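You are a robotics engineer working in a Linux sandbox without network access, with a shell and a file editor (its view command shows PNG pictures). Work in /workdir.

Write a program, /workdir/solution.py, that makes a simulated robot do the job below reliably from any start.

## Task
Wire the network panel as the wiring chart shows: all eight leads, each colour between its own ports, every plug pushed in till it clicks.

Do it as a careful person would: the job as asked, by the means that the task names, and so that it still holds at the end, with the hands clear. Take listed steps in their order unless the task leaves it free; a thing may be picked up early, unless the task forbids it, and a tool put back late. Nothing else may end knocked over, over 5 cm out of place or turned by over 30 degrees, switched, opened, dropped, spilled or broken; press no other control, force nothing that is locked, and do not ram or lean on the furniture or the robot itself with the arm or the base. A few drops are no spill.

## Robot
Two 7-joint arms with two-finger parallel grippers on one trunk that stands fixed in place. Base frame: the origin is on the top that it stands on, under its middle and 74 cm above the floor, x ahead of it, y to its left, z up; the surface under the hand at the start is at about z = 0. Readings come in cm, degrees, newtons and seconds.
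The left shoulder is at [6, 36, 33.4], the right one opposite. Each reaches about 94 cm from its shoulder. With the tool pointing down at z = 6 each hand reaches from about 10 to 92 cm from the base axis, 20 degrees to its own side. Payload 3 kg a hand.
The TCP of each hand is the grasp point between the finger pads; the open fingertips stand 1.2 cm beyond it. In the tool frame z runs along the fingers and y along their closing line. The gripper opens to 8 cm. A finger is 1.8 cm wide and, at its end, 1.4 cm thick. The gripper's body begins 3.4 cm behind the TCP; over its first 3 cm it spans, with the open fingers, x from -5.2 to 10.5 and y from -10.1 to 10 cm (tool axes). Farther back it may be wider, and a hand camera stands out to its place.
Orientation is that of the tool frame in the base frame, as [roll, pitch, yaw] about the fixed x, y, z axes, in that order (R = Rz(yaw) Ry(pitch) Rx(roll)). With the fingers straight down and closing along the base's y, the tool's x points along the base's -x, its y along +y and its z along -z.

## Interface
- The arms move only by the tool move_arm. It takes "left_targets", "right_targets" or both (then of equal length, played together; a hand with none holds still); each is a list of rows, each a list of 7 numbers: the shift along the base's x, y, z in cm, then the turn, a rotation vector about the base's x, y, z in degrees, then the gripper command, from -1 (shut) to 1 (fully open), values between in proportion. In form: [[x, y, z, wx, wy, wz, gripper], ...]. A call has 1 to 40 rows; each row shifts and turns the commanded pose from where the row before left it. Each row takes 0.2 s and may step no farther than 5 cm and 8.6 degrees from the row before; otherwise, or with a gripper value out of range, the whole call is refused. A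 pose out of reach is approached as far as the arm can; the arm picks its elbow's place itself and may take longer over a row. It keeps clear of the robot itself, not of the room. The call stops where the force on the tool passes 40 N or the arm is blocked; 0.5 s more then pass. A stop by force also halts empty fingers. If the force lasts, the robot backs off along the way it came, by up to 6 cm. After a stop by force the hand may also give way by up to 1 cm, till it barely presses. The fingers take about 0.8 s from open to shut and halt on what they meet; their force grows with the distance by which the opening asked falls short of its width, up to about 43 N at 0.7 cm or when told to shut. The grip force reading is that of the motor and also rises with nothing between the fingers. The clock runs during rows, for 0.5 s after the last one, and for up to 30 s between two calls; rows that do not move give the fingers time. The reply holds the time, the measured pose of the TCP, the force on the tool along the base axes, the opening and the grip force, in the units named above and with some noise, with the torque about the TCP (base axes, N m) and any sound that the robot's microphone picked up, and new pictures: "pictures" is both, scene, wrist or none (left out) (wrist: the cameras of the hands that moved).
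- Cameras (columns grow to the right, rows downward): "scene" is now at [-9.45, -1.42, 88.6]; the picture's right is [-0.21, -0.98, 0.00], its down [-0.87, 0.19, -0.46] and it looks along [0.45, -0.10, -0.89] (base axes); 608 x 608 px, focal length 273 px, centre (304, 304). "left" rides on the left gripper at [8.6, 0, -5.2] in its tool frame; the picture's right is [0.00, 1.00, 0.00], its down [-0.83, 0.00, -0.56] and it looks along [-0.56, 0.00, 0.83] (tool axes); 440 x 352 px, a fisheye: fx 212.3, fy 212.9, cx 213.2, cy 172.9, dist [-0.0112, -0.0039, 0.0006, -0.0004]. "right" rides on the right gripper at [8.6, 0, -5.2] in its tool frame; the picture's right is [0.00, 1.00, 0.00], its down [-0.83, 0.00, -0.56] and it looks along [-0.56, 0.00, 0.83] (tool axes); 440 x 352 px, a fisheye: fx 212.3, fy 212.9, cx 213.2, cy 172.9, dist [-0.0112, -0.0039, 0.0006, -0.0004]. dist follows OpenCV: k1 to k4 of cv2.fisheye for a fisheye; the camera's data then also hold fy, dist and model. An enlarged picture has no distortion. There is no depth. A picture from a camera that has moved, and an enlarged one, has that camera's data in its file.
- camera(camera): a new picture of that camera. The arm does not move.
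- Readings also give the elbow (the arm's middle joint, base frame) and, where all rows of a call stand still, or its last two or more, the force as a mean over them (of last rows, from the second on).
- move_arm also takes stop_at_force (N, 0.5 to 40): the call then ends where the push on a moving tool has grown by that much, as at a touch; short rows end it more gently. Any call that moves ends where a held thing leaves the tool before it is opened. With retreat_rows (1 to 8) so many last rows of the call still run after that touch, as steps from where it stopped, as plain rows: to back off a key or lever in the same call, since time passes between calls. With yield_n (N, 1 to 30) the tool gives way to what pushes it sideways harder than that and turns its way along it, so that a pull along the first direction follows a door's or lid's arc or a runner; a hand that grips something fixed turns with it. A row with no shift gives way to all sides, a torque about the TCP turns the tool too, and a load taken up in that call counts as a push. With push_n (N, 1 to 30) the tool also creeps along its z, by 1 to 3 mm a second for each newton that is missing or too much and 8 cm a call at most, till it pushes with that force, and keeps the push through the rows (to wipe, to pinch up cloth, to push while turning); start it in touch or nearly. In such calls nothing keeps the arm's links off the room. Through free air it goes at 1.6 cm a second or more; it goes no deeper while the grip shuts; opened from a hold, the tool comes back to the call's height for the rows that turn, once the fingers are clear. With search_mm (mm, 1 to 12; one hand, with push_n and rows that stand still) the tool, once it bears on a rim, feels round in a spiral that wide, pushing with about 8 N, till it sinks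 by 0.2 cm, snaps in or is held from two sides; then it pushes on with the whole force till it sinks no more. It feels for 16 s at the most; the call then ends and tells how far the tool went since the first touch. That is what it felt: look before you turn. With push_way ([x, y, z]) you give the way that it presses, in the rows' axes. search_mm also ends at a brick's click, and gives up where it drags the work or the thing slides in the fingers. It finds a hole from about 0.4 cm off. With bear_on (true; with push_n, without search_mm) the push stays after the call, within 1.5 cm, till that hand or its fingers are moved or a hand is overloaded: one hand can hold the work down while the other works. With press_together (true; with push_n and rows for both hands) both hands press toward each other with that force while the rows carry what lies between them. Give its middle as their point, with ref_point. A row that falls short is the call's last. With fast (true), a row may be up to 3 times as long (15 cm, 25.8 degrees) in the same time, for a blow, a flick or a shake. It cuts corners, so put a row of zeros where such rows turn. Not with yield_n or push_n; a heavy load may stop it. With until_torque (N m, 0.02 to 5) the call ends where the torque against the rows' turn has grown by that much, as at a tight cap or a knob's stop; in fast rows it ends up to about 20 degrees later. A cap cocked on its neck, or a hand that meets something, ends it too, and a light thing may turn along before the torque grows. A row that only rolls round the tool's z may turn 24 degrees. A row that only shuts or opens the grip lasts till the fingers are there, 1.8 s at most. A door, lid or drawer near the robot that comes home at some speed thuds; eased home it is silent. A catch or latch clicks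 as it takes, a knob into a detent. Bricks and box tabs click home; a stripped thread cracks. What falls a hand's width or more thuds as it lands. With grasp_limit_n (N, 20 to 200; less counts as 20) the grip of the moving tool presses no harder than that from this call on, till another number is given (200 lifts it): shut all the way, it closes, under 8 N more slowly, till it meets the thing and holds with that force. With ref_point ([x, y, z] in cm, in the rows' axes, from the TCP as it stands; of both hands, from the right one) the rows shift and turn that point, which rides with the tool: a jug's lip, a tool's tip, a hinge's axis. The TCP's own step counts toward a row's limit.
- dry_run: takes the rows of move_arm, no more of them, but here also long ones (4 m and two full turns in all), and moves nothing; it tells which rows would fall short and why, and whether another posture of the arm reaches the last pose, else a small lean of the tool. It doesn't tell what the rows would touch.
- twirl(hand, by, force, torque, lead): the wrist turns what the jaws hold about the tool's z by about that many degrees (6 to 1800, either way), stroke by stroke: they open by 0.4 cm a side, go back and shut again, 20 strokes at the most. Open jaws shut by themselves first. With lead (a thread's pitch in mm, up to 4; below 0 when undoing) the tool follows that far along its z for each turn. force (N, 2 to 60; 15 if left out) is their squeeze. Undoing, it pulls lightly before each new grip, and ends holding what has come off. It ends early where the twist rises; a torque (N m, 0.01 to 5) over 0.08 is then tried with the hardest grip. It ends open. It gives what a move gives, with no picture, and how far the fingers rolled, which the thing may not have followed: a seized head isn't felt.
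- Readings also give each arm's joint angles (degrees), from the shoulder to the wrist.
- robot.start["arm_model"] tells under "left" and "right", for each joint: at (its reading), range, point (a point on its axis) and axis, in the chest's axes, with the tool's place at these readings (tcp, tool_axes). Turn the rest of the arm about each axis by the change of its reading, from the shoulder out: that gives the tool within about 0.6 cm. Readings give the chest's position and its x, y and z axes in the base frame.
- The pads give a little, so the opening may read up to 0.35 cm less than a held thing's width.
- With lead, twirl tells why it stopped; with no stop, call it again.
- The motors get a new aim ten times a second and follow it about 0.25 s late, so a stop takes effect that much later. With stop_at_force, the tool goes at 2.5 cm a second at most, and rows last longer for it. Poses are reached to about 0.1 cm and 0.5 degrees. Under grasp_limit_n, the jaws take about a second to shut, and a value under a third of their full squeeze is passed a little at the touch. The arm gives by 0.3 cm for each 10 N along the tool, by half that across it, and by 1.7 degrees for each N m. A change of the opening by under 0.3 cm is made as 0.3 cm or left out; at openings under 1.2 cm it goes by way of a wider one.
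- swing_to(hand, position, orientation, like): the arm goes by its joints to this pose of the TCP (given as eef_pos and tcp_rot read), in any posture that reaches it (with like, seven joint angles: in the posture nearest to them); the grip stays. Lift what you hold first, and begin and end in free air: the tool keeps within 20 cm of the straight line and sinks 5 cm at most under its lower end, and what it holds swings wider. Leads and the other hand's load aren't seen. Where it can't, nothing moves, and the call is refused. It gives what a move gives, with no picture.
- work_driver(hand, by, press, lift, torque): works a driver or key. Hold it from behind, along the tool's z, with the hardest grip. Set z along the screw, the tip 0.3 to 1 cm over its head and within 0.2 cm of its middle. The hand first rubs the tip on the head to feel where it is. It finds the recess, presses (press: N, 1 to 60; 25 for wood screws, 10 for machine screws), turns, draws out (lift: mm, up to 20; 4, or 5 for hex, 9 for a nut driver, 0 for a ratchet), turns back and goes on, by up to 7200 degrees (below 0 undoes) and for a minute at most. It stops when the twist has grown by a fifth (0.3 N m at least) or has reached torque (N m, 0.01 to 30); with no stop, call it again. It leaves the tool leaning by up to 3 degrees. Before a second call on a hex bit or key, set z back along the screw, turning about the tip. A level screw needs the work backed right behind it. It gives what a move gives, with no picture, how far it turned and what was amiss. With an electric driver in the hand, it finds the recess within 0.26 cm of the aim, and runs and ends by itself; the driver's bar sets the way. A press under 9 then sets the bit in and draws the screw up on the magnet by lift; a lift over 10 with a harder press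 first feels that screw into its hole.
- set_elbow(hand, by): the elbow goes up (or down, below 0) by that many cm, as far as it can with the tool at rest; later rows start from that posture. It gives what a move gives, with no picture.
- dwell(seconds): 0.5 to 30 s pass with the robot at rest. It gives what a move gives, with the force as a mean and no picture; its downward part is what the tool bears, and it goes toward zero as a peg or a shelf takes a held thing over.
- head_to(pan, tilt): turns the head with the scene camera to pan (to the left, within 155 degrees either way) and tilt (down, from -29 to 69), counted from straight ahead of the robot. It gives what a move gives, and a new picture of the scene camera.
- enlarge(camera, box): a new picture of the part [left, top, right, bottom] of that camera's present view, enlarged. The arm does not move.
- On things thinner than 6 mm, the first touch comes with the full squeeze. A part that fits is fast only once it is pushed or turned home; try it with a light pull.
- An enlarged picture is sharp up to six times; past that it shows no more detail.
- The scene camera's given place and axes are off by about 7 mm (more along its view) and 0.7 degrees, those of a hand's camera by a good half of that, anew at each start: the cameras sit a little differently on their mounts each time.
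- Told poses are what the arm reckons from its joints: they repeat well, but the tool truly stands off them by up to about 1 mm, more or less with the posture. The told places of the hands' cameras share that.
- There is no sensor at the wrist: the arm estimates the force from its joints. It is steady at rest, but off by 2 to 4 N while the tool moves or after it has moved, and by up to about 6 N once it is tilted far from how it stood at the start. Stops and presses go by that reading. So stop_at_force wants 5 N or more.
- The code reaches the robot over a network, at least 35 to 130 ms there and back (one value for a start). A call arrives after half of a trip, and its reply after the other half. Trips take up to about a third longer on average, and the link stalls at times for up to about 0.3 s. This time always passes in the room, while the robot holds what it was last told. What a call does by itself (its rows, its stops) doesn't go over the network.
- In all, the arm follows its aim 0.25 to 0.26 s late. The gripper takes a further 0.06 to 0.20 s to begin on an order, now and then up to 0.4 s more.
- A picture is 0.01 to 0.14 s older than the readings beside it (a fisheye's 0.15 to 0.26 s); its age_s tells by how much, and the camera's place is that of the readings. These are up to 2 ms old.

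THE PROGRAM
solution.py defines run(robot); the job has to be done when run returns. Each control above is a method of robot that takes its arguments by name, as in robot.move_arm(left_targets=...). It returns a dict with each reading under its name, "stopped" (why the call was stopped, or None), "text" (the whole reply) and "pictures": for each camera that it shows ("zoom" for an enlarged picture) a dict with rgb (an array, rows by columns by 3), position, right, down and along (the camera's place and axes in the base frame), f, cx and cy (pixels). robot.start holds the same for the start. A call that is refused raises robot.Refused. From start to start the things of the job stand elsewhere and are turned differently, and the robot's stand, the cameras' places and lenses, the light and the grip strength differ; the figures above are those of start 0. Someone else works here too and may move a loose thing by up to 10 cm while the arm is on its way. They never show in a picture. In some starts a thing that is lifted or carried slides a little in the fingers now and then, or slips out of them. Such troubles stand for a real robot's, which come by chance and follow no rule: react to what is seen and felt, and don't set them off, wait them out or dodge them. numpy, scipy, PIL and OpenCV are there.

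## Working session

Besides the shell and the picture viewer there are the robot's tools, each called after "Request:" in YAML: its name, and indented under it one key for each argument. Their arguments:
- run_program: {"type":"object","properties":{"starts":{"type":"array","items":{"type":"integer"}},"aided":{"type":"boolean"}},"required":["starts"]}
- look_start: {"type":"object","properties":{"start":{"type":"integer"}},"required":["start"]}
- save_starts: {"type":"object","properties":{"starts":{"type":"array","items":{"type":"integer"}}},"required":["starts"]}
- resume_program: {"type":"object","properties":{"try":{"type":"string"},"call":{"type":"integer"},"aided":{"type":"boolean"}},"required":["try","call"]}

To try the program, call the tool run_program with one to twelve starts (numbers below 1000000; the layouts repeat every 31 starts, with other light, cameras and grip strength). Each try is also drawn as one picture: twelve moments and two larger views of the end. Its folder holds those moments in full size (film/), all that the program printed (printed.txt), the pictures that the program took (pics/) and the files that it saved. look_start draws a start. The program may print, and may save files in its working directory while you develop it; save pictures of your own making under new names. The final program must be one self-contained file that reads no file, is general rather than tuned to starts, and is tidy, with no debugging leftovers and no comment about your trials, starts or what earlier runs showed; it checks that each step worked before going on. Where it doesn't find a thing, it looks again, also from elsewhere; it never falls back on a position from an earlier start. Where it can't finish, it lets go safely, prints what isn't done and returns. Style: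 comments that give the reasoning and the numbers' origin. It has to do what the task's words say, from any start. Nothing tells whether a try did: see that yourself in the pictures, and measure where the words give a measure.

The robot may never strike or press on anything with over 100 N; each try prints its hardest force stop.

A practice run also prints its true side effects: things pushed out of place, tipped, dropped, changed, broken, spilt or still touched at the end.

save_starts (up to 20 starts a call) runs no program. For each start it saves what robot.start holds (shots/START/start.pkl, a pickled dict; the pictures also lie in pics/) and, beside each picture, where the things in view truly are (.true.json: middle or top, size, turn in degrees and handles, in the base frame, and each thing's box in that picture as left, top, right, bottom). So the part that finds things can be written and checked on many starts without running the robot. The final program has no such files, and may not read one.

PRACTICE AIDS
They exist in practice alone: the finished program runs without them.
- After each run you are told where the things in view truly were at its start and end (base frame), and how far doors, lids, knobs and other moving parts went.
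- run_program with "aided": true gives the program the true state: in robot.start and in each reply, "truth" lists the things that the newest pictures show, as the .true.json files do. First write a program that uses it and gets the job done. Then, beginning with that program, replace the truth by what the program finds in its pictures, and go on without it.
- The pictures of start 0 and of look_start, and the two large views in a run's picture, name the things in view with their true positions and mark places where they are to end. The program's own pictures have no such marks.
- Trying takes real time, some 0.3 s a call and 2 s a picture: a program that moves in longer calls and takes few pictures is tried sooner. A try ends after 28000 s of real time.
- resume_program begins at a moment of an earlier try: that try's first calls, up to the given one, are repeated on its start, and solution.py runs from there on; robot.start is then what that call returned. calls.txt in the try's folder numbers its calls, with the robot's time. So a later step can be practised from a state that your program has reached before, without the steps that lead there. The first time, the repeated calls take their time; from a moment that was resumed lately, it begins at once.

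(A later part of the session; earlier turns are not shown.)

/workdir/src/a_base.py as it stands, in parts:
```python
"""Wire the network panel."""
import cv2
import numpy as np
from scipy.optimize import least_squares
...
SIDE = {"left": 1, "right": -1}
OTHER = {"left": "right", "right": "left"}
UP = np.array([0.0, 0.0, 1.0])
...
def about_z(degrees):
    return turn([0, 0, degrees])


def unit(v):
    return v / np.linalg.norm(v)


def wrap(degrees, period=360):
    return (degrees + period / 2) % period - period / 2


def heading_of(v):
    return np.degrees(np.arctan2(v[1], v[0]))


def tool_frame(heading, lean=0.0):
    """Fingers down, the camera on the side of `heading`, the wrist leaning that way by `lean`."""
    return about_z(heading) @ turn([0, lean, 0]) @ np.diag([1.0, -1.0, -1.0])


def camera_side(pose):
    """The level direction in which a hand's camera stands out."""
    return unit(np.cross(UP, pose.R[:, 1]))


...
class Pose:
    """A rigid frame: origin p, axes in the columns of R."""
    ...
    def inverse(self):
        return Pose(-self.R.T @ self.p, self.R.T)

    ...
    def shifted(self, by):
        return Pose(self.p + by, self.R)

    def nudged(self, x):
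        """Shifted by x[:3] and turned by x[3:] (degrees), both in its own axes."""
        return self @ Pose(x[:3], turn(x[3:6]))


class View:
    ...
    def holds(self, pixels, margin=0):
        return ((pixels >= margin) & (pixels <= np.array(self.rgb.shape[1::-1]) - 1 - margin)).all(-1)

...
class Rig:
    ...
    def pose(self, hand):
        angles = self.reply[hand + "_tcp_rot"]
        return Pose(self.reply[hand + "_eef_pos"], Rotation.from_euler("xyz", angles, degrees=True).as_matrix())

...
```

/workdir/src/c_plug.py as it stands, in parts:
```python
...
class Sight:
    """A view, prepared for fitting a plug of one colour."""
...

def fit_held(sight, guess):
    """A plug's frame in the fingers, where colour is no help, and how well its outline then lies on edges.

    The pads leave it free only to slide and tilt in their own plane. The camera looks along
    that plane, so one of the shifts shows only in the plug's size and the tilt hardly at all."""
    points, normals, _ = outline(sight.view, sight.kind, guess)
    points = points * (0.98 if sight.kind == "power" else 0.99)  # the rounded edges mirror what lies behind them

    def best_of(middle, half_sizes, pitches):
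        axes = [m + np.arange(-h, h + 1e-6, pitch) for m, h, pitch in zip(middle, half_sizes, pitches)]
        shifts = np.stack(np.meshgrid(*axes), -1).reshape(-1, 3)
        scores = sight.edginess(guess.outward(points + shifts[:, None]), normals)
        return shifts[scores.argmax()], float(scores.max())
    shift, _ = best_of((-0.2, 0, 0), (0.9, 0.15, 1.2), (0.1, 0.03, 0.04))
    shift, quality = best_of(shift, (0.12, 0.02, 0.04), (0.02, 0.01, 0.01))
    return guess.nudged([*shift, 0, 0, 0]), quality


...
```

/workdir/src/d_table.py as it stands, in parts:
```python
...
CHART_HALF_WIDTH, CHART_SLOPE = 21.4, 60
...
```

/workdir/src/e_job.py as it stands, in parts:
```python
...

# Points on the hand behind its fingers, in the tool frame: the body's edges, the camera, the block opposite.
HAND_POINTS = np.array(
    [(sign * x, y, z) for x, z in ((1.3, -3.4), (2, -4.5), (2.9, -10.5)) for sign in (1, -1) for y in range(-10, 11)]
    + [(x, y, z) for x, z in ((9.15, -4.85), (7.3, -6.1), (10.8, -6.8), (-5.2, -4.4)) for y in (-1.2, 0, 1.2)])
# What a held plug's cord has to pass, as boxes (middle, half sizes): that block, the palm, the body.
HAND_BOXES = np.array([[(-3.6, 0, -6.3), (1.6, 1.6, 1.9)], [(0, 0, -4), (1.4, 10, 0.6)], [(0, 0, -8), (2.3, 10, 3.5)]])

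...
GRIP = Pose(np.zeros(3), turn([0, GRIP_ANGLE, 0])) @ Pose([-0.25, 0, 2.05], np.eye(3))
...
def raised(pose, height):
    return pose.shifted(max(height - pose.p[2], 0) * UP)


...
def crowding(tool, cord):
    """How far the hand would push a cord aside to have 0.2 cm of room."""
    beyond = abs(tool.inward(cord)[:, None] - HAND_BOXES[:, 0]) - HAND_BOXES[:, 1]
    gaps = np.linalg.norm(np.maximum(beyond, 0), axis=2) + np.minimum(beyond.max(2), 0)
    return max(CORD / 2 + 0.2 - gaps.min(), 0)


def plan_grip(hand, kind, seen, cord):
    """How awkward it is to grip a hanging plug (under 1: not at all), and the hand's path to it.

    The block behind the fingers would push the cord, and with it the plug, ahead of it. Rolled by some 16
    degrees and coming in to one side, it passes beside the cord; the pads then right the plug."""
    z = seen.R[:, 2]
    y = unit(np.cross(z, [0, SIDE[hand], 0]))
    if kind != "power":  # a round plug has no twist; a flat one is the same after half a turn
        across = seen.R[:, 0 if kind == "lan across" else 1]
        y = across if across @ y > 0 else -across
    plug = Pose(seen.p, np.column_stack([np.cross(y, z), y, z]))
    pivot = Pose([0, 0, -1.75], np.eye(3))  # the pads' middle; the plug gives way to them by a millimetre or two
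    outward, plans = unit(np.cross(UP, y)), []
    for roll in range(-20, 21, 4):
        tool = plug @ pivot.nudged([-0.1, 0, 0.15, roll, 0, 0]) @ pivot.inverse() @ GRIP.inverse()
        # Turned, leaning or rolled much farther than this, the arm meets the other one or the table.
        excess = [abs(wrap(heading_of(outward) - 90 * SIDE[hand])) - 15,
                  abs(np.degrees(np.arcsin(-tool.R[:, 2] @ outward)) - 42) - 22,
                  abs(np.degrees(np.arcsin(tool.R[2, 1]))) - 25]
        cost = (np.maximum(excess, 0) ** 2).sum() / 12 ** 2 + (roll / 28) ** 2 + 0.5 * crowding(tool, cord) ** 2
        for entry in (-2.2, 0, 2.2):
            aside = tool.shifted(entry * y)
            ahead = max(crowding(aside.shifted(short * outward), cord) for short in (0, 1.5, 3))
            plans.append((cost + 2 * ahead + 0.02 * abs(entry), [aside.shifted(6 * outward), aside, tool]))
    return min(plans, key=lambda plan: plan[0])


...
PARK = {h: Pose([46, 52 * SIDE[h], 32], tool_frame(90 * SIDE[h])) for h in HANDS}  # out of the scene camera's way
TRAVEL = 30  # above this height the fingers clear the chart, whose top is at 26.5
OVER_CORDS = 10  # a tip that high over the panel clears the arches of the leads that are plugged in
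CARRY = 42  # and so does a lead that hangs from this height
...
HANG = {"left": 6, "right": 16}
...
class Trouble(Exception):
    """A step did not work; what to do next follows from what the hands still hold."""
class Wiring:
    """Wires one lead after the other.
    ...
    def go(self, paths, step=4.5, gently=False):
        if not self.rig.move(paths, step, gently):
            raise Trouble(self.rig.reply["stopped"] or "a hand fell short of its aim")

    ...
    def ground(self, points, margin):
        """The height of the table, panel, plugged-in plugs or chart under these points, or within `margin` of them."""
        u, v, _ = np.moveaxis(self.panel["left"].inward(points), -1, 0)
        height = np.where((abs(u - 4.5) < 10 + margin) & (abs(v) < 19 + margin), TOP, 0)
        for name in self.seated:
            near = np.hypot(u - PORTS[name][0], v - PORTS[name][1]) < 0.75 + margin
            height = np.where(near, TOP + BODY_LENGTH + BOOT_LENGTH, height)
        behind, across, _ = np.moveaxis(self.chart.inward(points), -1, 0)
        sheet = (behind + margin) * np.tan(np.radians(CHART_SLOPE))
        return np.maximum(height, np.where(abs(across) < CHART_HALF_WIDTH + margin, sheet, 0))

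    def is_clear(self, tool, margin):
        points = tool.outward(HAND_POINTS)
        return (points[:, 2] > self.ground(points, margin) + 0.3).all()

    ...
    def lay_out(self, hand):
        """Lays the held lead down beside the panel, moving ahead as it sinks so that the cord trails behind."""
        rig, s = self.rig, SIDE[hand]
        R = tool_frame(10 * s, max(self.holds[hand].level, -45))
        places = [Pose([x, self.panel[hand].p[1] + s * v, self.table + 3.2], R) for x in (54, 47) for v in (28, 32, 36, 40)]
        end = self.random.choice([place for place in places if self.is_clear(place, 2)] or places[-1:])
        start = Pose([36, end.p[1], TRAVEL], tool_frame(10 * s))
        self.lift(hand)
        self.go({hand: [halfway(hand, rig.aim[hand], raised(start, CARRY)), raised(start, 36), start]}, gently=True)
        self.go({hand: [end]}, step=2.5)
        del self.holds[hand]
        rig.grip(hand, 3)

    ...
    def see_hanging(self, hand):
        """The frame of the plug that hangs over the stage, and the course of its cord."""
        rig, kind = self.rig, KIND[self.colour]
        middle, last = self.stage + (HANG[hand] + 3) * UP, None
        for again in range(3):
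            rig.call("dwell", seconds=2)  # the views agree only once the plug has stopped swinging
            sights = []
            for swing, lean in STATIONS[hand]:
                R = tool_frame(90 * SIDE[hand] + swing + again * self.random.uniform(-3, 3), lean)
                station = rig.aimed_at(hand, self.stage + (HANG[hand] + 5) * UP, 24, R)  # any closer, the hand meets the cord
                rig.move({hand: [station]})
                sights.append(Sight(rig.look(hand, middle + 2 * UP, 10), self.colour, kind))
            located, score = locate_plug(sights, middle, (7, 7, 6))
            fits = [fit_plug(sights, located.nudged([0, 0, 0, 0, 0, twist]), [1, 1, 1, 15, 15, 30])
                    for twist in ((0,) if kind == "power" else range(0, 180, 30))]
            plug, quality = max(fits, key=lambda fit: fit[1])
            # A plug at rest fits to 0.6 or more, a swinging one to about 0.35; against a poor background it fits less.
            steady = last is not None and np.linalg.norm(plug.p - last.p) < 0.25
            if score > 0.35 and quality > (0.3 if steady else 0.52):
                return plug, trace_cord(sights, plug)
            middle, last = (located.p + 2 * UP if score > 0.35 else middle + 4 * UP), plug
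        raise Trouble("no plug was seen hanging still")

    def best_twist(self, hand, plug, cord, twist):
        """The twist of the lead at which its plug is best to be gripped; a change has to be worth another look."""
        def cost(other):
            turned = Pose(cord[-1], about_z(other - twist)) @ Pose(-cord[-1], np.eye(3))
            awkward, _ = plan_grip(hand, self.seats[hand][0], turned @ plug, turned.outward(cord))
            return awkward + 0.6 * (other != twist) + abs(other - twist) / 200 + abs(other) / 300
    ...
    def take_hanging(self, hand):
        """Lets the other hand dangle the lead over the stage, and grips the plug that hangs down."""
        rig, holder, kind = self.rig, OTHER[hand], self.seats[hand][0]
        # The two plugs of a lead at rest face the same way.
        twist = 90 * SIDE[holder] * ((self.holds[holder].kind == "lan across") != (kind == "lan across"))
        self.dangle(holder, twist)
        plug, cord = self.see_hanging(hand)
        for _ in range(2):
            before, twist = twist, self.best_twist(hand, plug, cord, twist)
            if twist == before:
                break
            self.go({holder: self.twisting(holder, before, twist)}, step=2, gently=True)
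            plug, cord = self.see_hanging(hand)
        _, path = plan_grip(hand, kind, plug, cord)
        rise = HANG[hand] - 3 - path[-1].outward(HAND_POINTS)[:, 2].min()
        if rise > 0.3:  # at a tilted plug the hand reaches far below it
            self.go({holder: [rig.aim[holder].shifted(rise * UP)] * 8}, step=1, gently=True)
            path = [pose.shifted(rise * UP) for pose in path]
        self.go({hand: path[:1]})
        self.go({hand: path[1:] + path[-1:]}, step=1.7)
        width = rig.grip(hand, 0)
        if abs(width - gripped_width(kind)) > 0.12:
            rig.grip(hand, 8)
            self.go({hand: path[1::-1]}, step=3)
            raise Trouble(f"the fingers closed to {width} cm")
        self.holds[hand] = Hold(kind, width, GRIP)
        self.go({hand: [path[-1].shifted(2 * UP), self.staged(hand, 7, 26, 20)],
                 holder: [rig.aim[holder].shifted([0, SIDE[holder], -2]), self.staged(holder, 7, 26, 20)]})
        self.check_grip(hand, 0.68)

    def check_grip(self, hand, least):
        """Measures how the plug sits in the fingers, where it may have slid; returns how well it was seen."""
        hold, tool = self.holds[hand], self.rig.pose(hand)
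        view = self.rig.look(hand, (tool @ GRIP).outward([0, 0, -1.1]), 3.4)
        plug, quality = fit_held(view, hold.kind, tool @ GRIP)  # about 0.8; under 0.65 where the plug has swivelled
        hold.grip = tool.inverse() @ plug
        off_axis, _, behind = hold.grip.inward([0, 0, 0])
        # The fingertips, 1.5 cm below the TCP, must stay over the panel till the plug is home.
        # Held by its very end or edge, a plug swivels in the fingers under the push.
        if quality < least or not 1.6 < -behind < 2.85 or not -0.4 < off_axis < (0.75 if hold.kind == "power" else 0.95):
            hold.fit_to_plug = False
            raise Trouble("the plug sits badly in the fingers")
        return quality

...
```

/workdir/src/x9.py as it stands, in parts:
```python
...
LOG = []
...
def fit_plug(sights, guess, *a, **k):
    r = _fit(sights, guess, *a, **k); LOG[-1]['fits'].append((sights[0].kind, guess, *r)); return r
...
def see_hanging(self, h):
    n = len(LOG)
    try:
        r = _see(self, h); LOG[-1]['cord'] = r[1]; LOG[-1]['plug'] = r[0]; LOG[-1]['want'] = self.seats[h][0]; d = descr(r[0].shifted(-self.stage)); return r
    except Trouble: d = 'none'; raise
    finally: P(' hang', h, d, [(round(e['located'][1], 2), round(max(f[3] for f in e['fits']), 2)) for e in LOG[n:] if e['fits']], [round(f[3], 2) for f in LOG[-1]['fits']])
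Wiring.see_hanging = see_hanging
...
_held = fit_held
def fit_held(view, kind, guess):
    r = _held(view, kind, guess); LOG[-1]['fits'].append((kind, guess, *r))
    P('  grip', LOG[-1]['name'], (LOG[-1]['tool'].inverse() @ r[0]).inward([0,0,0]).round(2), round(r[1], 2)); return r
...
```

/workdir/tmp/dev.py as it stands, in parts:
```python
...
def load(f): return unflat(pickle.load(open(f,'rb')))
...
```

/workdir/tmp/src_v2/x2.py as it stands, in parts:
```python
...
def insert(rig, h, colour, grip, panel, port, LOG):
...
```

```bash
cd /workdir && cat src/b_panel.py src/d_table.py; cat tmp/dev.py tmp/t12.py tmp/lg.py tmp/t32.py
```

```text
# ---------------------------------------------------------------- finding the panel

PORT_PX = 25  # pixels to the cm at which ports are matched


def find_panel(view):
    """The panel's frame, good to about a centimetre, by the pattern of its light and dark devices."""
    per_cm, middle = 3, np.array([4.5, 0, 0])
    grid = level_grid(Pose([0, 0, TOP], np.eye(3)), (0, 75), (-60, 60), per_cm)
    rgb = view.sample(view.rgb, grid).astype(np.float32)
    # Two channels: log brightness, and redness, which sets the wooden table apart.
    seen = np.dstack([np.log(rgb.mean(2) + 20), 5 * (rgb[..., 0] - rgb[..., 2]) / (rgb.sum(2) + 30)])
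    best_score, best = 0.5, None
    for yaw in range(-30, 31):
        u, v, _ = level_grid(Pose(middle, about_z(-yaw)), (-16, 16), (-24, 24), per_cm).transpose(2, 0, 1)
        pattern = np.full(u.shape + (2,), (np.log(112), 1.0), np.float32)
        for u0, u1, v0, v1, brightness in [(-6.5, 14.3, -19.4, 19.4, 0.65)] + DEVICES:
            pattern[(u > u0) & (u < u1) & (v > v0) & (v < v1)] = (np.log(230 * brightness + 20), 0)
        _, score, _, (column, row) = cv2.minMaxLoc(cv2.matchTemplate(seen, pattern, cv2.TM_CCOEFF_NORMED))
        if score > best_score:
            centre = grid[row + 16 * per_cm, column + 24 * per_cm]
            best_score, best = score, Pose(centre - about_z(yaw) @ middle, about_z(yaw))
    return best


def colour_gains(views, panel):
    """Gains for red, green and blue that make the supply's top, which is grey, look grey."""
    grid = level_grid(panel, (7, 13), (-7, 7), 3)
    pixels = np.vstack([view.sample(view.rgb, grid)[view.holds(view.project(grid), 2)] for view in views])
    if len(pixels) == 0:
        return np.ones(3)
    shares = np.median((pixels + 1.0) / (pixels + 1.0).mean(1, keepdims=True), axis=0)
    return 1 / shares


def port_frame(panel, name):
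    return panel @ Pose([*PORTS[name][:2], 0], np.eye(3))


def port_pattern(kind):
    """A port's two bright outlines, and a mask of the dark frame that they bound."""
    u, v, _ = level_grid(Pose(np.zeros(3), np.eye(3)), (-1.2, 1.2), (-1.2, 1.2), PORT_PX).transpose(2, 0, 1)

    def box(along_u, along_v):
        return np.maximum(abs(u) - along_u / 2, abs(v) - along_v / 2)
    outer = box(1.8, 2.1)
    inner = {"lan": box(1.05, 1.4), "usb": box(0.68, 1.45), "power": np.hypot(u, v) - 0.38}[kind]
    lines = np.exp(-(outer / 0.07) ** 2) + np.exp(-(inner / 0.07) ** 2)
    return lines.astype(np.float32), ((outer < 0.06) & (inner > -0.06)).astype(np.float32)


def port_scores(view, panel, name, reach):
    """How well a port's pattern fits at each shift within `reach` of where the panel's frame puts it."""
    frame, span = port_frame(panel, name), (-1.2 - reach, 1.2 + reach)
    if not view.holds(view.project(level_grid(frame, (-1, 1), (-1, 1), 1))).all():
        return None
    patch = view.sample(cv2.cvtColor(view.rgb, cv2.COLOR_RGB2GRAY), level_grid(frame, span, span, PORT_PX))
    lines, mask = port_pattern(PORTS[name][2])
    scores = cv2.matchTemplate(patch.astype(np.float32), lines, cv2.TM_CCOEFF_NORMED, mask=mask)
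    return np.where(abs(scores) <= 1, scores, 0)


def find_port(view, panel, name, reach):
    """The pixel of a port's middle, or None."""
    scores = port_scores(view, panel, name, reach)
    if scores is None:
        return None
    _, best, _, (j, i) = cv2.minMaxLoc(scores)
    if best < 0.55 or not (0 < i < len(scores) - 1 and 0 < j < len(scores) - 1):
        return None

    def summit(a, b, c):
        return 0.5 * (a - c) / (a - 2 * b + c - 1e-9)
    peak = np.array([i + summit(*scores[i - 1:i + 2, j]), j + summit(*scores[i, j - 1:j + 2])])
    return view.project(port_frame(panel, name).outward([*(peak - (len(scores) - 1) / 2) / PORT_PX, 0]))


def recentre(views, panel):
    """Shifts the panel's frame to where all its ports fit at once; the scene camera is off by up to 3 cm."""
    maps = [port_scores(view, panel, name, 4.4) for view in views for name in PORTS]
    slack = np.ones((PORT_PX, PORT_PX))  # the hand camera is not yet calibrated either
    votes = [cv2.dilate(np.maximum(m - 0.4, 0), slack) for m in maps if m is not None]
    if not votes:
        return panel
    total = cv2.GaussianBlur(sum(votes), (0, 0), PORT_PX / 4)
    j, i = cv2.minMaxLoc(total)[3]
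    return panel @ Pose([*(np.array([i, j]) - (len(total) - 1) / 2) / PORT_PX, 0], np.eye(3))


def adjust(views, panel):
    """The camera's error on its mount and the panel's frame that explain the ports in all views.

    Returns them with the number of ports that agree to 0.1 cm. The priors are the
    stated errors of the mount (0.4 cm, 0.4 degrees) against 0.03 cm for a sighting."""
    x, panel = np.zeros(10), recentre(views, panel)

    def apply(x):
        for view in views:
            view.camera = view.told.nudged(x[:6])
        return panel.nudged([*x[6:9], 0, 0, x[9]])

    def misses(x):
        frame = apply(x)
        out = []
        for view, name, pixel in sightings:
            point = port_frame(frame, name).p
            out += list((view.project(point) - pixel) / view.f * np.linalg.norm(point - view.camera.p))
        return np.concatenate([out, x[:6] * 0.03 / 0.4, [x[8] * 0.3], x[[6, 7, 9]] * 0.003])

    for reach in (1.6, 0.8, 0.4):
        frame = apply(x)
        sightings = [(view, name, find_port(view, frame, name, reach)) for view in views for name in PORTS]
        sightings = [s for s in sightings if s[2] is not None]
        x = least_squares(misses, x, loss="cauchy", f_scale=reach / 4).x
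    agreeing = int((np.hypot(*misses(x)[:2 * len(sightings)].reshape(-1, 2).T) < 0.1).sum())
    return x[:6], apply(x), agreeing


def match_square(view, frame, bare_view, bare_frame, half, reach):
    """How well the square about a frame's origin matches its picture on the bare panel, and at which shift."""
    per_cm = 12

    def patch(view, frame, half):
        grey = cv2.GaussianBlur(cv2.cvtColor(view.rgb, cv2.COLOR_RGB2GRAY), (0, 0), 0.8)
        return view.sample(grey, level_grid(frame, (-half, half), (-half, half), per_cm))
    scores = cv2.matchTemplate(patch(view, frame, half + reach), patch(bare_view, bare_frame, half), cv2.TM_CCOEFF_NORMED)
    _, best, _, (j, i) = cv2.minMaxLoc(scores)
    return best, (np.array([i, j]) - (len(scores) - 1) / 2) / per_cm


def refind_panel(view, panel, bare_view, bare_panel):
    """The panel's frame, within 2 cm of the one given, by how its two halves have shifted; or None."""
    middle, *halves = (Pose([4.5, v, 0], np.eye(3)) for v in (0, 10, -10))
    for reach in (2, 0.5, 0.5):
        scores, (left, right) = zip(*(match_square(view, panel @ half, bare_view, bare_panel @ half, 9.5, reach) for half in halves))
        panel = panel @ middle.nudged([*(left + right) / 2, 0, 0, 0, np.degrees((right[0] - left[0]) / 20)]) @ middle.inverse()
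    return panel if min(scores) > 0.65 else None


def emptiness(view, panel, bare_view, bare_panel, name):
    """How much a port looks as it did on the bare panel: 1.0 if empty, or 0.65 with a cord across; mostly under 0.25 if filled."""
    return match_square(view, port_frame(panel, name), bare_view, port_frame(bare_panel, name), 0.7, 0.3)[0]


# ---------------------------------------------------------------- seeing what lies on the table

CORD = 0.45  # a cord's thickness
CHART_HALF_WIDTH, CHART_SLOPE = 21.4, 60


class Probe:
    """Takes means of a level picture over boxes, each given in cm from every one of the chosen pixels."""

    def __init__(self, image, chosen, per_cm):
        self.image, self.pixels, self.per_cm = image, np.argwhere(chosen)[:30000], per_cm

    def mean(self, heading, along, across):
        counts = [int(np.clip(abs(b - a) / 0.2, 2, 16)) for a, b in (along, across)]
        u, v = np.meshgrid(*(a + (b - a) * (np.arange(n) + 0.5) / n for (a, b), n in zip((along, across), counts)))
        offsets = np.column_stack([u.ravel(), v.ravel()]) @ about_z(heading)[:2, :2].T * self.per_cm
        rows, columns = (np.float32(self.pixels[:, k, None]) + np.float32(offsets[:, k]) for k in (0, 1))
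        return cv2.remap(self.image, columns, rows, cv2.INTER_LINEAR, borderMode=cv2.BORDER_REPLICATE).mean(1)

    def sides(self, heading, along, inner, outer):
        """The means over a box to the left and its twin to the right."""
        return np.array([self.mean(heading, along, (side * inner, side * outer)) for side in (1, -1)])


def find_chart(view, panel):
    """The frame of the chart's foot, by the lower edge and corners of the pale sheet behind the panel; or None."""
    per_cm, half = 4, CHART_HALF_WIDTH
    grid = level_grid(Pose(panel.p * [1, 1, 0], panel.R), (16.5, 45), (-45, 45), per_cm)
    pale = np.log(view.sample(view.rgb, grid)[..., 2].astype(np.float32) + 20)  # paper has over twice the wood's blue
    probe = Probe(pale, np.roll(pale, -2, 0) - np.roll(pale, 2, 0) > 0.2, per_cm)
    best_score, best = 0.4, None
    for yaw in range(-15, 16) if len(probe.pixels) else ():
        edge = probe.sides(yaw, (0, 0.6), 0, half) - probe.sides(yaw, (-0.6, 0), 0, half)
        corners = probe.sides(yaw, (0, 2), half - 1, half) - probe.sides(yaw, (0, 2), half, half + 1)
        scores = (edge + 0.6 * corners).mean(0)
        if scores.max() > best_score:
            best_score, best = scores.max(), Pose(grid[tuple(probe.pixels[scores.argmax()])], panel.R @ about_z(yaw))
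    # A wooden lip hides the foot, which lies 1 cm before the edge that shows.
    return best and best.nudged([-1.0, 0, 0, 0, 0, 0])


def lying_scores(probe, kind, heading):
    """About 1 on a plug lying with its tip toward `heading`; with no kind, on a stretch of cord that runs that way."""
    if kind is None:  # the fingers need the room on both sides
        halves = [probe.mean(heading, part, (-0.15, 0.15)) for part in ((-1.2, 0), (0, 1.2))]
        return np.min(halves, axis=0) - probe.sides(heading, (-1.2, 1.2), 0.5, 2.2).sum(0)
    half, front = PLUGS[kind][0][1] / 2, BODY_LENGTH / 2
    # A cord, however it lies, leaves one of the body's four quarters empty. Boot and cord tell the rear from the tip.
    body = np.min([probe.sides(heading, part, 0.15, half - 0.05) for part in ((-front, 0), (0, front))], axis=(0, 1))
    beside = probe.sides(heading, (-front - 1.2, front), half + 0.2, half + 0.7).mean(0)
    rear = probe.mean(heading, (-3.2, -front), (-CORD / 2, CORD / 2)) - probe.mean(heading, (front + 0.8, 3.6), (-0.4, 0.4))
    return 0.8 * (body - 1.3 * beside) + 0.2 * rear


def lying_spots(view, colour, kind, grid, allowed):
    """Where on a level grid a plug (or, with no kind, a cord) of that colour lies, best first.

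    Each spot is (score, crowding, pose): the second tells how much of the room for the fingers
    on either side is taken by leads, and the pose has its x along the plug toward the tip."""
    per_cm = round(1 / np.linalg.norm(grid[1, 0] - grid[0, 0]))
    like = view.sample(likeness(view.rgb, colour), grid)
    narrow, wide = (cv2.blur(like, (round(cm * per_cm),) * 2) for cm in (0.9 if kind else 0.3, 5))
    chosen = allowed & (narrow > 0.65) & (wide < 0.55)
    if not chosen.any():
        return []
    probe = Probe(like, chosen, per_cm)
    clutter = Probe(view.sample(np.max([likeness(view.rgb, other) for other in KIND], axis=0), grid), chosen, per_cm)
    headings = np.arange(-180, 180, 6) if kind else np.arange(-90, 90, 6)
    scores = np.array([lying_scores(probe, kind, heading) for heading in headings])
    best, points, spots = scores.max(0), grid[tuple(probe.pixels.T)], []
    while len(spots) < 24 and best.max() > 0.3:
        i = best.argmax()
        heading = headings[scores[:, i].argmax()]
        crowded = clutter.sides(heading, (-1.3, 1.3), 1.0, 2.4)[:, i].sum()
        spots.append((float(best[i]), float(crowded), Pose(points[i], about_z(heading))))
        best[np.linalg.norm(points - points[i], axis=1) < 2.4] = 0
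    return spots
import sys, pickle, glob, importlib, numpy as np, cv2
sys.path.insert(0,'/workdir')
import types
S=types.ModuleType('S'); src=''.join(open(f).read() for f in sorted(glob.glob('/workdir/src/[a-w]_*.py'))); open('/workdir/tmp/lib.py','w').write(src)
sys.path.insert(0,'/workdir/tmp'); import lib as S
from lib import *
def unflat(o):
    if isinstance(o,dict):
        d={k:unflat(v) for k,v in o.items() if k!='_'}
        if '_' in o:
            c=getattr(S,o['_']); x=c.__new__(c); x.__dict__.update(d); return x
        return d
    if isinstance(o,list): return [unflat(v) for v in o]
    return o
def load(f): return unflat(pickle.load(open(f,'rb')))
def tile(ims,cols,cell,out='/workdir/tmp/a.png'):
    o=[]
    for im in ims:
        s=cell/max(im.shape[:2]); im=cv2.resize(im,None,fx=s,fy=s,interpolation=cv2.INTER_AREA if s<1 else cv2.INTER_CUBIC)
        c=np.zeros((cell,cell,3),'u1'); c[:im.shape[0],:im.shape[1]]=im[:cell,:cell]; o.append(c)
    while len(o)%cols: o.append(0*o[0])
    cv2.imwrite(out,np.vstack([np.hstack(o[i:i+cols]) for i in range(0,len(o),cols)])[...,::-1])
def draw(view,kind,plug,half=3.2,size=330,src=None):
    c=view.project(plug.outward([0,0,-1.1])); k=view.f/np.linalg.norm(plug.p-view.camera.p); s=size/(2*half*k)
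    M=np.array([[s,0,size/2-s*c[0]],[0,s,size/2-s*c[1]]]); im=cv2.warpAffine(view.rgb if src is None else src,M,(size,size),flags=cv2.INTER_CUBIC)
    p,n,t=outline(view,kind,plug)
    for q in view.project(plug.outward(p))@M[:,:2].T+M[:,2]: cv2.circle(im,(int(round(q[0])),int(round(q[1]))),0,(255,0,255),2)
    return im
def descr(p):
    z=p.R[:,2]; return f"{p.p.round(2)} axis {np.degrees(z[:2]).round(1)} twist {wrap(heading_of(p.R[:,1]),180):.1f}"
import sys; sys.path.insert(0,'/workdir/tmp')
from dev import *
# usage: run tags(comma) from to cols cell
L=load(f'/workdir/runs/{sys.argv[1]}/log.pkl')['log']; tags=sys.argv[2].split(','); a,b=int(sys.argv[3]),int(sys.argv[4]); ims=[]
for e in L:
    if a<=e['n']<=b and (e['tag'] in tags or tags==['all']):
        v=e['view']; im=v.rgb.copy()
        if e['fits']:
            k,g,p,q=max(e['fits'],key=lambda f:f[3])
            for c in v.project(p.outward(outline(v,k,p)[0])): cv2.circle(im,(int(c[0]),int(c[1])),1,(255,0,255),-1)
        for kind,sp in e.get('spots',[]):
            for sc,_,s in sp[:8]:
                c,d=v.project(np.array([s.p,s.outward([2,0,0])])).astype(int); col=(255,0,255) if kind else (0,255,255)
                cv2.arrowedLine(im,tuple(map(int,c)),tuple(map(int,d)),col,2); cv2.putText(im,f"{sc:.2f}",(int(c[0])+6,int(c[1])),0,.6,col,2)
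        cv2.putText(im,f"c{e['n']} {e['tag']} {e['name']}",(3,28),0,im.shape[0]/650,(255,255,0),2); ims.append(im)
print(len(ims)); tile(ims,int(sys.argv[5]),int(sys.argv[6]),out='/workdir/tmp/'+(sys.argv[7] if len(sys.argv)>7 else 'a')+'.png')
import sys,re
L=open(f'/workdir/runs/{sys.argv[1]}/printed.txt').read().splitlines(); a,b=int(sys.argv[2]),int(sys.argv[3]); c=0; out=[]; cur=''
for l in L:
    m=re.match(r'\[(\d+)s c(\d+)\]\s*(.*)',l)
    if m: c=int(m[2]); t=m[3]
    else: t='!! '+re.sub(r'^\w+ lead: ','',l)[:70]
    if not a<=c<=b or t.startswith(('swing','holds','STOP','calib')) or t.strip()=='text:': continue
    t=re.sub(r'\s+',' ',t).replace('[ ','[').replace(' ]',']').replace('left','L').replace('right','R')
    if t.startswith('=='): t='\n'+f'{m[1]}s '+t if ' L ' in t else t
    elif t.startswith('hang'): t=f'c{c} '+re.sub(r' \[[^\[]*\]$','',t)
    elif t.startswith('press'):
        k=re.match(r'press (\d+) (search)? ?off (\[.*?\]) depth (\S+) \[(\S+) (\S+) (\S+)\] ?(SNAP)?',t); t=f"p{k[1]}{'s' if k[2] else ''} d{k[4]} t{float(k[6]):.0f}{' SNAP'+k[3] if k[8] else ''}"
    elif t.startswith('shut'): continue
    elif t.startswith('text'): t=f'c{c} '+re.sub(r'.*?\(row \d+: ','',t)[:60]
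    elif t.startswith('short'): t=t[:t.index(']')+1] if len(sys.argv)<5 else t
    elif t.startswith('gripped'): t=f'c{c} '+re.sub(r'moved.*?\] ','',t)
    elif t.startswith('grip'): t=re.sub(r'grip (\w) \[(\S+) \S+ (\S+)\]',r'g\1(\2,\3)',t)
    elif t.startswith('!!') or t.startswith('heard'): t=f'c{c} '+t
    out.append(t)
print(' | '.join(out))
import sys,time; sys.path.insert(0,'/workdir/tmp')
from dev import *
np.set_printoptions(suppress=True,precision=1,linewidth=200)
ims=[]
for run in sys.argv[2:]:
    D=load(f'/workdir/runs/{run}/log.pkl'); L=D['log']
    idx=[i for i,e in enumerate(L) if e['tag']=='see_hanging' and e['fits'] and e['colour'] in sys.argv[1]]
    for i in idx:
        e=L[i]; kind=KIND[e['colour']]; t=time.time(); S_=[Sight(x['view'],e['colour'],kind) for x in L[i-2:i+1]]
        loc,sc=locate_plug(S_,e['point']-2*UP,(7,7,6))
        fits=[fit_plug(S_,loc.nudged([0,0,0,0,0,tw])) for tw in ((0,) if kind=='power' else range(0,180,30))]
        p,q,g,m=max(fits,key=lambda f:f[1]+f[2]); t1=time.time(); cord=trace_cord(S_,p); t2=time.time()
        c,path=plan_grip(e['name'],kind,p,cord); T=path[-1]
        print(run[-2:],e['n'],e['name'][0],f"sc {sc:.2f}/{e['located'][1]:.2f} q {q:.2f} g {g:.2f} m {m:.2f}",p.p,np.degrees(p.R[:2,2]),f"roll {np.degrees(np.arcsin(T.R[:,1]@p.R[:,2])):.0f} entry {(path[1].p-T.p)@T.R[:,1]:.0f} crowd {crowding(path[1],cord):.1f} {crowding(T,cord):.1f} t {t1-t:.1f} {t2-t1:.2f}")
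        if 'cord' in e or i==idx[-1]:
          for s in S_:
            im=s.view.rgb.copy()
            for c in s.view.project(cord): cv2.circle(im,(int(c[0]),int(c[1])),2,(255,0,255),-1)
            cv2.putText(im,f"{run[-2:]} c{e['n']}",(3,25),0,.7,(255,255,0),2); ims.append(im[40:,60:-60])
tile(ims[:36],9,220)
```

```bash
cd /workdir && cp -r src tmp/src_v3 && python - <<'E'
import re
p='src/e_job.py'; s=open(p).read()
def rep(a,b):
    global s
    assert s.count(a)==1,(s.count(a),a)
    s=s.replace(a,b)
rep('''# Points on the hand behind its fingers, in the tool frame: the body's edges, the camera, the block opposite.
''','''# Points on the hand behind its fingers, in the tool frame: the body's edges, the camera, the block opposite, the wrist.
''')
rep('''for y in (-1.2, 0, 1.2)])
''','''for y in (-1.2, 0, 1.2)]
    + [about_z(a) @ [5, 0, z] for z in (-12, -19, -26) for a in range(0, 360, 45)])
''')
rep('''    z = seen.R[:, 2]
    y = unit(np.cross(z, [0, SIDE[hand], 0]))
    if kind != "power":  # a round plug has no twist; a flat one is the same after half a turn
        across = seen.R[:, 0 if kind == "lan across" else 1]
        y = across if across @ y > 0 else -across
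    plug = Pose(seen.p, np.column_stack([np.cross(y, z), y, z]))
    pivot = Pose([0, 0, -1.75], np.eye(3))  # the pads' middle; the plug gives way to them by a millimetre or two
    outward, plans = unit(np.cross(UP, y)), []
    for roll in range(-20, 21, 4):
        tool = plug @ pivot.nudged([-0.1, 0, 0.15, roll, 0, 0]) @ pivot.inverse() @ GRIP.inverse()
        # Turned, leaning or rolled much farther than this, the arm meets the other one or the table.
        excess = [abs(wrap(heading_of(outward) - 90 * SIDE[hand])) - 15,
''','''    z, plans = seen.R[:, 2], []
    closing = [unit(np.cross(z, about_z(SIDE[hand] * heading)[:, 0])) for heading in (90, 108, 126)]
    if kind != "power":  # a round plug can be gripped from any side, a flat one from two
        across = seen.R[:, 0 if kind == "lan across" else 1]
        closing = [across if across @ closing[1] > 0 else -across]
    pivot = Pose([0, 0, -1.75], np.eye(3))  # the pads' middle; the plug gives way to them by a millimetre or two
    for y, roll in itertools.product(closing, range(-20, 21, 4)):
        plug, outward = Pose(seen.p, np.column_stack([np.cross(y, z), y, z])), unit(np.cross(UP, y))
        tool = plug @ pivot.nudged([-0.1, 0, 0.15, roll, 0, 0]) @ pivot.inverse() @ GRIP.inverse()
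        # Turned, leaning or rolled much farther than this, the arm meets the other one, the chart or the table.
        excess = [abs(wrap(SIDE[hand] * heading_of(outward) - 108)) - 32,
''')
rep('''        cost = (np.maximum(excess, 0) ** 2).sum() / 12 ** 2 + (roll / 28) ** 2 + 0.5 * crowding(tool, cord) ** 2
''','''        cost = (np.maximum(excess, 0) ** 2).sum() / 12 ** 2 + (roll / 28) ** 2 + 0.5 * crowding(tool, cord) ** 2
        cost += 0.1 * abs(outward[0])
''')
rep('''        """The height of the table, panel, plugged-in plugs or chart under these points, or within `margin` of them."""''',
'''        """The height of the table, panel, plugged-in plugs, chart or wall under these points, or within `margin` of them."""''')
rep('''        sheet = (behind + margin) * np.tan(np.radians(CHART_SLOPE))
        return np.maximum(height, np.where(abs(across) < CHART_HALF_WIDTH + margin, sheet, 0))
''','''        sheet = np.minimum((behind + margin) * np.tan(np.radians(CHART_SLOPE)), CHART_HEIGHT)
        height = np.maximum(height, np.where(abs(across) < CHART_HALF_WIDTH + margin, sheet, 0))
        # The table reaches 70 cm ahead and 21 cm beyond the chart's foot at least; then a wall may rise.
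        return np.where(points[..., 0] + margin > max(70, self.chart.p[0] + 21), 100, height)
''')
rep('''TRAVEL = 30  # above this height the fingers clear the chart, whose top is at 26.5
''','''TRAVEL = CHART_HEIGHT + 3.5  # above this height the fingers clear the chart
''')
rep('''        R = tool_frame(10 * s, max(self.holds[hand].level, -45))
''','''        R = tool_frame(10 * s, max(self.holds[hand].level, -25))  # leaning back any farther, the hand does not reach
''')
rep('''            fits = [fit_plug(sights, located.nudged([0, 0, 0, 0, 0, twist]), [1, 1, 1, 15, 15, 30])
                    for twist in ((0,) if kind == "power" else range(0, 180, 30))]
            plug, quality = max(fits, key=lambda fit: fit[1])
            # A plug at rest fits to 0.6 or more, a swinging one to about 0.35; against a poor background it fits less.
            steady = last is not None and np.linalg.norm(plug.p - last.p) < 0.25
            if score > 0.35 and quality > (0.3 if steady else 0.52):
''','''            fits = [fit_plug(sights, located.nudged([0, 0, 0, 0, 0, twist]))
                    for twist in ((0,) if kind == "power" else range(0, 180, 30))]
            plug, body, _, moved = max(fits, key=lambda fit: fit[1] + fit[2])
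            # A plug at rest fits to 0.55 or more. Against a poor background it fits less, but then in the same place twice.
            steady = last is not None and np.linalg.norm(plug.p - last.p) < 0.25
            if score > 0.35 and (body > 0.5 and moved < 0.1 or body > 0.3 and steady):
''')
rep('''        def cost(other):
            turned = Pose(cord[-1], about_z(other - twist)) @ Pose(-cord[-1], np.eye(3))
''','''        share = 0.4 if self.holds[OTHER[hand]].grip else 0.7  # the cord's arch takes up the rest

        def cost(other):
            turned = Pose(cord[-1], about_z(share * (other - twist))) @ Pose(-cord[-1], np.eye(3))
''')
rep('''        _, path = plan_grip(hand, kind, plug, cord)
        rise = HANG[hand] - 3 - path[-1].outward(HAND_POINTS)[:, 2].min()
        if rise > 0.3:  # at a tilted plug the hand reaches far below it
            self.go({holder: [rig.aim[holder].shifted(rise * UP)] * 8}, step=1, gently=True)
            path = [pose.shifted(rise * UP) for pose in path]
''','''        awkward, path = plan_grip(hand, kind, plug, cord)
        # At a tilted plug the hand reaches far below it; then the lead is raised.
        rise = max(HANG[hand] - 3 - path[-1].outward(HAND_POINTS)[:, 2].min(), 0)
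        rise = next((r for r in rise + np.arange(5) if all(self.is_clear(pose.shifted(r * UP), 0.5) for pose in path)), None)
        if awkward > 16 or rise is None:
            raise Trouble("the plug hangs so that it cannot be gripped")
        if rise > 0.3:
            self.go({holder: [rig.aim[holder].shifted(rise * UP)] * 8}, step=1, gently=True)
            path = [pose.shifted(rise * UP) for pose in path]
''')
rep('''fit_held(view, hold.kind, tool @ GRIP)''','''fit_held(Sight(view, self.colour, hold.kind), tool @ GRIP)''')
open(p,'w').write(s)
p='src/d_table.py'; s=open(p).read()
rep('CHART_HALF_WIDTH, CHART_SLOPE = 21.4, 60','CHART_HALF_WIDTH, CHART_HEIGHT, CHART_SLOPE = 21.4, 26.5, 60')
open(p,'w').write(s)
p='src/a_base.py'; s=open(p).read()
rep('import cv2\n','import itertools\n\nimport cv2\n')
open(p,'w').write(s)
p='src/x9.py'; s=open(p).read()
rep('''[(round(e['located'][1], 2), round(max(f[3] for f in e['fits']), 2)) for e in LOG[n:] if e['fits']], [round(f[3], 2) for f in LOG[-1]['fits']])''',
'''[tuple(round(x, 2) for x in (e['located'][1], *max(e['fits'], key=lambda f: f[3] + f[4])[3:])) for e in LOG[n:] if e['fits']], [round(f[3], 2) for f in LOG[-1]['fits']])''')
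rep('''def fit_held(view, kind, guess):
    r = _held(view, kind, guess); LOG[-1]['fits'].append((kind, guess, *r))''','''def fit_held(sight, guess):
    r = _held(sight, guess); LOG[-1]['fits'].append((sight.kind, guess, *r, 0, 0))''')
open(p,'w').write(s)
p='tmp/t12.py'; s=open(p).read()
rep("k,g,p,q=max(e['fits'],key=lambda f:f[3])","k,g,p,q=max(e['fits'],key=lambda f:sum(f[3:5]))[:4]")
open(p,'w').write(s)
E
nproc; ls runs | tail -22; cat tmp/t31.py
cat > tmp/t33.py <<'E'
import sys,time; sys.path.insert(0,'/workdir/tmp')
from dev import *
np.set_printoptions(suppress=True,precision=1,linewidth=200)
for run in sys.argv[1:]:
    D=load(f'/workdir/runs/{run}/log.pkl'); L=D['log']; st=D['state']
    W=Wiring.__new__(Wiring); W.__dict__.update(st); W.seated=set()
    for e in L:
        if 'cord' in e:
            h=e['name']; t=time.time(); c,path=plan_grip(h,e['want'],e['plug'],e['cord']); t=time.time()-t
            cl=[(lambda pts:(pts[:,2]-W.ground(pts,.5)).min())(p.outward(HAND_POINTS)) for p in path]
            T=path[-1]
            print(run[-2:],e['n'],h[0],e['want'],f"cost {c:.1f} hd {heading_of(camera_side(T)):.0f}",T.p,np.array(cl),f"{t:.3f}")
E
python tmp/t33.py $(ls runs | grep ^022)
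```

```text
2
019_start5
019_start7
020_start31
020_start32
020_start35
020_start36
020_start37
020_start39
020_start40
020_start41
020_start42
020_start43
020_start45
020_start46
021_start33
021_start34
021_start36
021_start38
022_start33
022_start34
022_start38
022_start44
import sys; sys.path.insert(0,'/workdir/tmp')
from dev import *
# run:n ... -> three stations with trace, pre-grip picture
ims=[]
for a in sys.argv[1:]:
    run,n=a.split(':'); L=load(f'/workdir/runs/{run}/log.pkl')['log']; i=[k for k,e in enumerate(L) if e['n']==int(n)][0]; e=L[i]
    for x in L[i-2:i+3]:
        im=x['view'].rgb.copy()
        if x['tag']!='check_grip' and x['name']!='scene':
            for c in x['view'].project(e['cord']): cv2.circle(im,(int(c[0]),int(c[1])),2,(255,0,255),-1)
            k=KIND[e['colour']]
            for c in x['view'].project(e['plug'].outward(outline(x['view'],k,e['plug'])[0]))[::2]: cv2.circle(im,(int(c[0]),int(c[1])),0,(0,255,255),1)
        cv2.putText(im,f"{run[-2:]} c{x['n']}",(3,25),0,.7,(255,255,0),2); ims.append(im)
tile(ims,5,380)
33 53 l lan cost 10.6 hd 177 [45.2 27.4  8.5] [7.5 7.5 7.5] 0.004
33 62 l lan cost 1.1 hd 149 [45.9 27.8  9. ] [7.5 7.5 7.4] 0.003
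33 71 l lan cost 0.5 hd 115 [46.  27.6  8.5] [6.8 6.8 6.9] 0.003
33 95 r lan cost 0.5 hd -70 [44.7 26.1 18.5] [15.5 15.5 15.5] 0.003
33 144 r power cost 0.4 hd -126 [44.8 24.9 18.4] [13.9 17.3 17.4] 0.009
33 168 l power cost 0.2 hd 107 [44.4 27.   8.2] [4.8 4.8 5.2] 0.009
33 226 r power cost 0.2 hd -89 [44.9 25.9 18.1] [12.7 16.1 16.1] 0.009
33 251 r power cost 0.4 hd -125 [45.3 25.3 19.5] [14.2 17.6 17.8] 0.009
34 53 l lan cost 15.1 hd -176 [45.  22.   8.2] [7.6 7.6 7.6] 0.004
34 69 l lan cost 5.0 hd 50 [46.3 23.2  8.8] [7.8 7.8 7.8] 0.003
34 92 l lan cost 3.4 hd 159 [46.6 23.8  9.1] [7.3 7.3 7.4] 0.003
34 116 r lan across cost 0.4 hd -138 [43.2 20.8 18.8] [15.1 17.7 18.1] 0.003
34 132 r lan across cost 18.5 hd 169 [45.3 21.6 18.4] [18.1 18.1 18.1] 0.003
34 148 r lan across cost 0.8 hd -150 [43.7 21.6 18.4] [17.4 17.4 17.4] 0.003
34 200 r power cost 0.4 hd -126 [44.9 20.9 18.3] [14.6 17.2 17.2] 0.009
34 224 l power cost 0.2 hd 125 [44.6 22.6  8.2] [5.4 5.4 5.8] 0.009
34 279 r power cost 0.0 hd -90 [44.9 21.7 18.1] [13.3 16.7 16.7] 0.009
38 70 l lan cost 11.7 hd 180 [41.9 21.6 10.9] [10.1 10.1 10.1] 0.004
38 79 l lan cost 0.5 hd 140 [44.1 23.2 11.6] [9.8 9.8 9.9] 0.003
38 88 l lan cost 0.5 hd 120 [43.9 22.5 11. ] [9.6 9.6 9.6] 0.003
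38 112 r lan across cost 0.2 hd -140 [40.1 19.9 21.1] [16.2 19.6 19.6] 0.003
38 128 r lan across cost 12.0 hd 178 [42.4 21.  20.2] [18.4 18.4 18.4] 0.003
38 144 r lan across cost 0.6 hd -148 [40.8 20.8 20.4] [18.4 18.4 18.4] 0.003
38 199 r power cost 0.4 hd -126 [44.8 20.5 17.9] [13.9 16.5 16.5] 0.009
38 223 l power cost 0.2 hd 125 [44.7 21.6  8.3] [5.6 5.6 5.9] 0.009
38 272 r power cost 0.1 hd -90 [44.8 20.3 18.2] [16.6 16.6 16.7] 0.008
44 76 l lan cost 0.3 hd 130 [40.5 22.6  7.2] [5.5 5.5 5.5] 0.003
44 92 l lan cost 1.6 hd 120 [45.  21.1  6.6] [5.1 5.1 5.1] 0.003
44 108 l lan cost 1.6 hd 119 [45.  21.1  6.7] [5.2 5.2 5.2] 0.003
44 133 l lan cost 1.9 hd 151 [37.2 22.6  9.1] [8. 8. 8.] 0.003
44 149 l lan cost 23.6 hd 15 [42.6 19.7  8.2] [-80.4  -5.6   4.4] 0.003
44 165 l lan cost 7.4 hd 41 [46.1 21.4  8.6] [-80.1 -80.1   4.6] 0.003
44 186 l lan cost 2.2 hd 152 [36.4 21.3  6.7] [5.5 5.5 5.5] 0.003
44 202 l lan cost 24.8 hd 13 [42.1 18.3  5.7] [-82.9 -16.3  -5. ] 0.003
44 218 l lan cost 9.3 hd 37 [45.9 20.1  6.1] [-82.7 -82.7   2. ] 0.003
44 265 l lan cost 22.4 hd -172 [45.6 20.9  9.3] [11.7 11.7 11.7] 0.003
44 281 l lan cost 0.1 hd 141 [46.6 22.   9.6] [7.1 7.1 7.1] 0.003
44 290 l lan cost 0.1 hd 118 [46.5 21.4  9.2] [7.2 7.2 7.2] 0.003
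```

```bash
cd /workdir && sed -i 's/if awkward > 16 or rise is None/if awkward > 12 or rise is None/' src/e_job.py && ./mk
```

```text
(no output)
```

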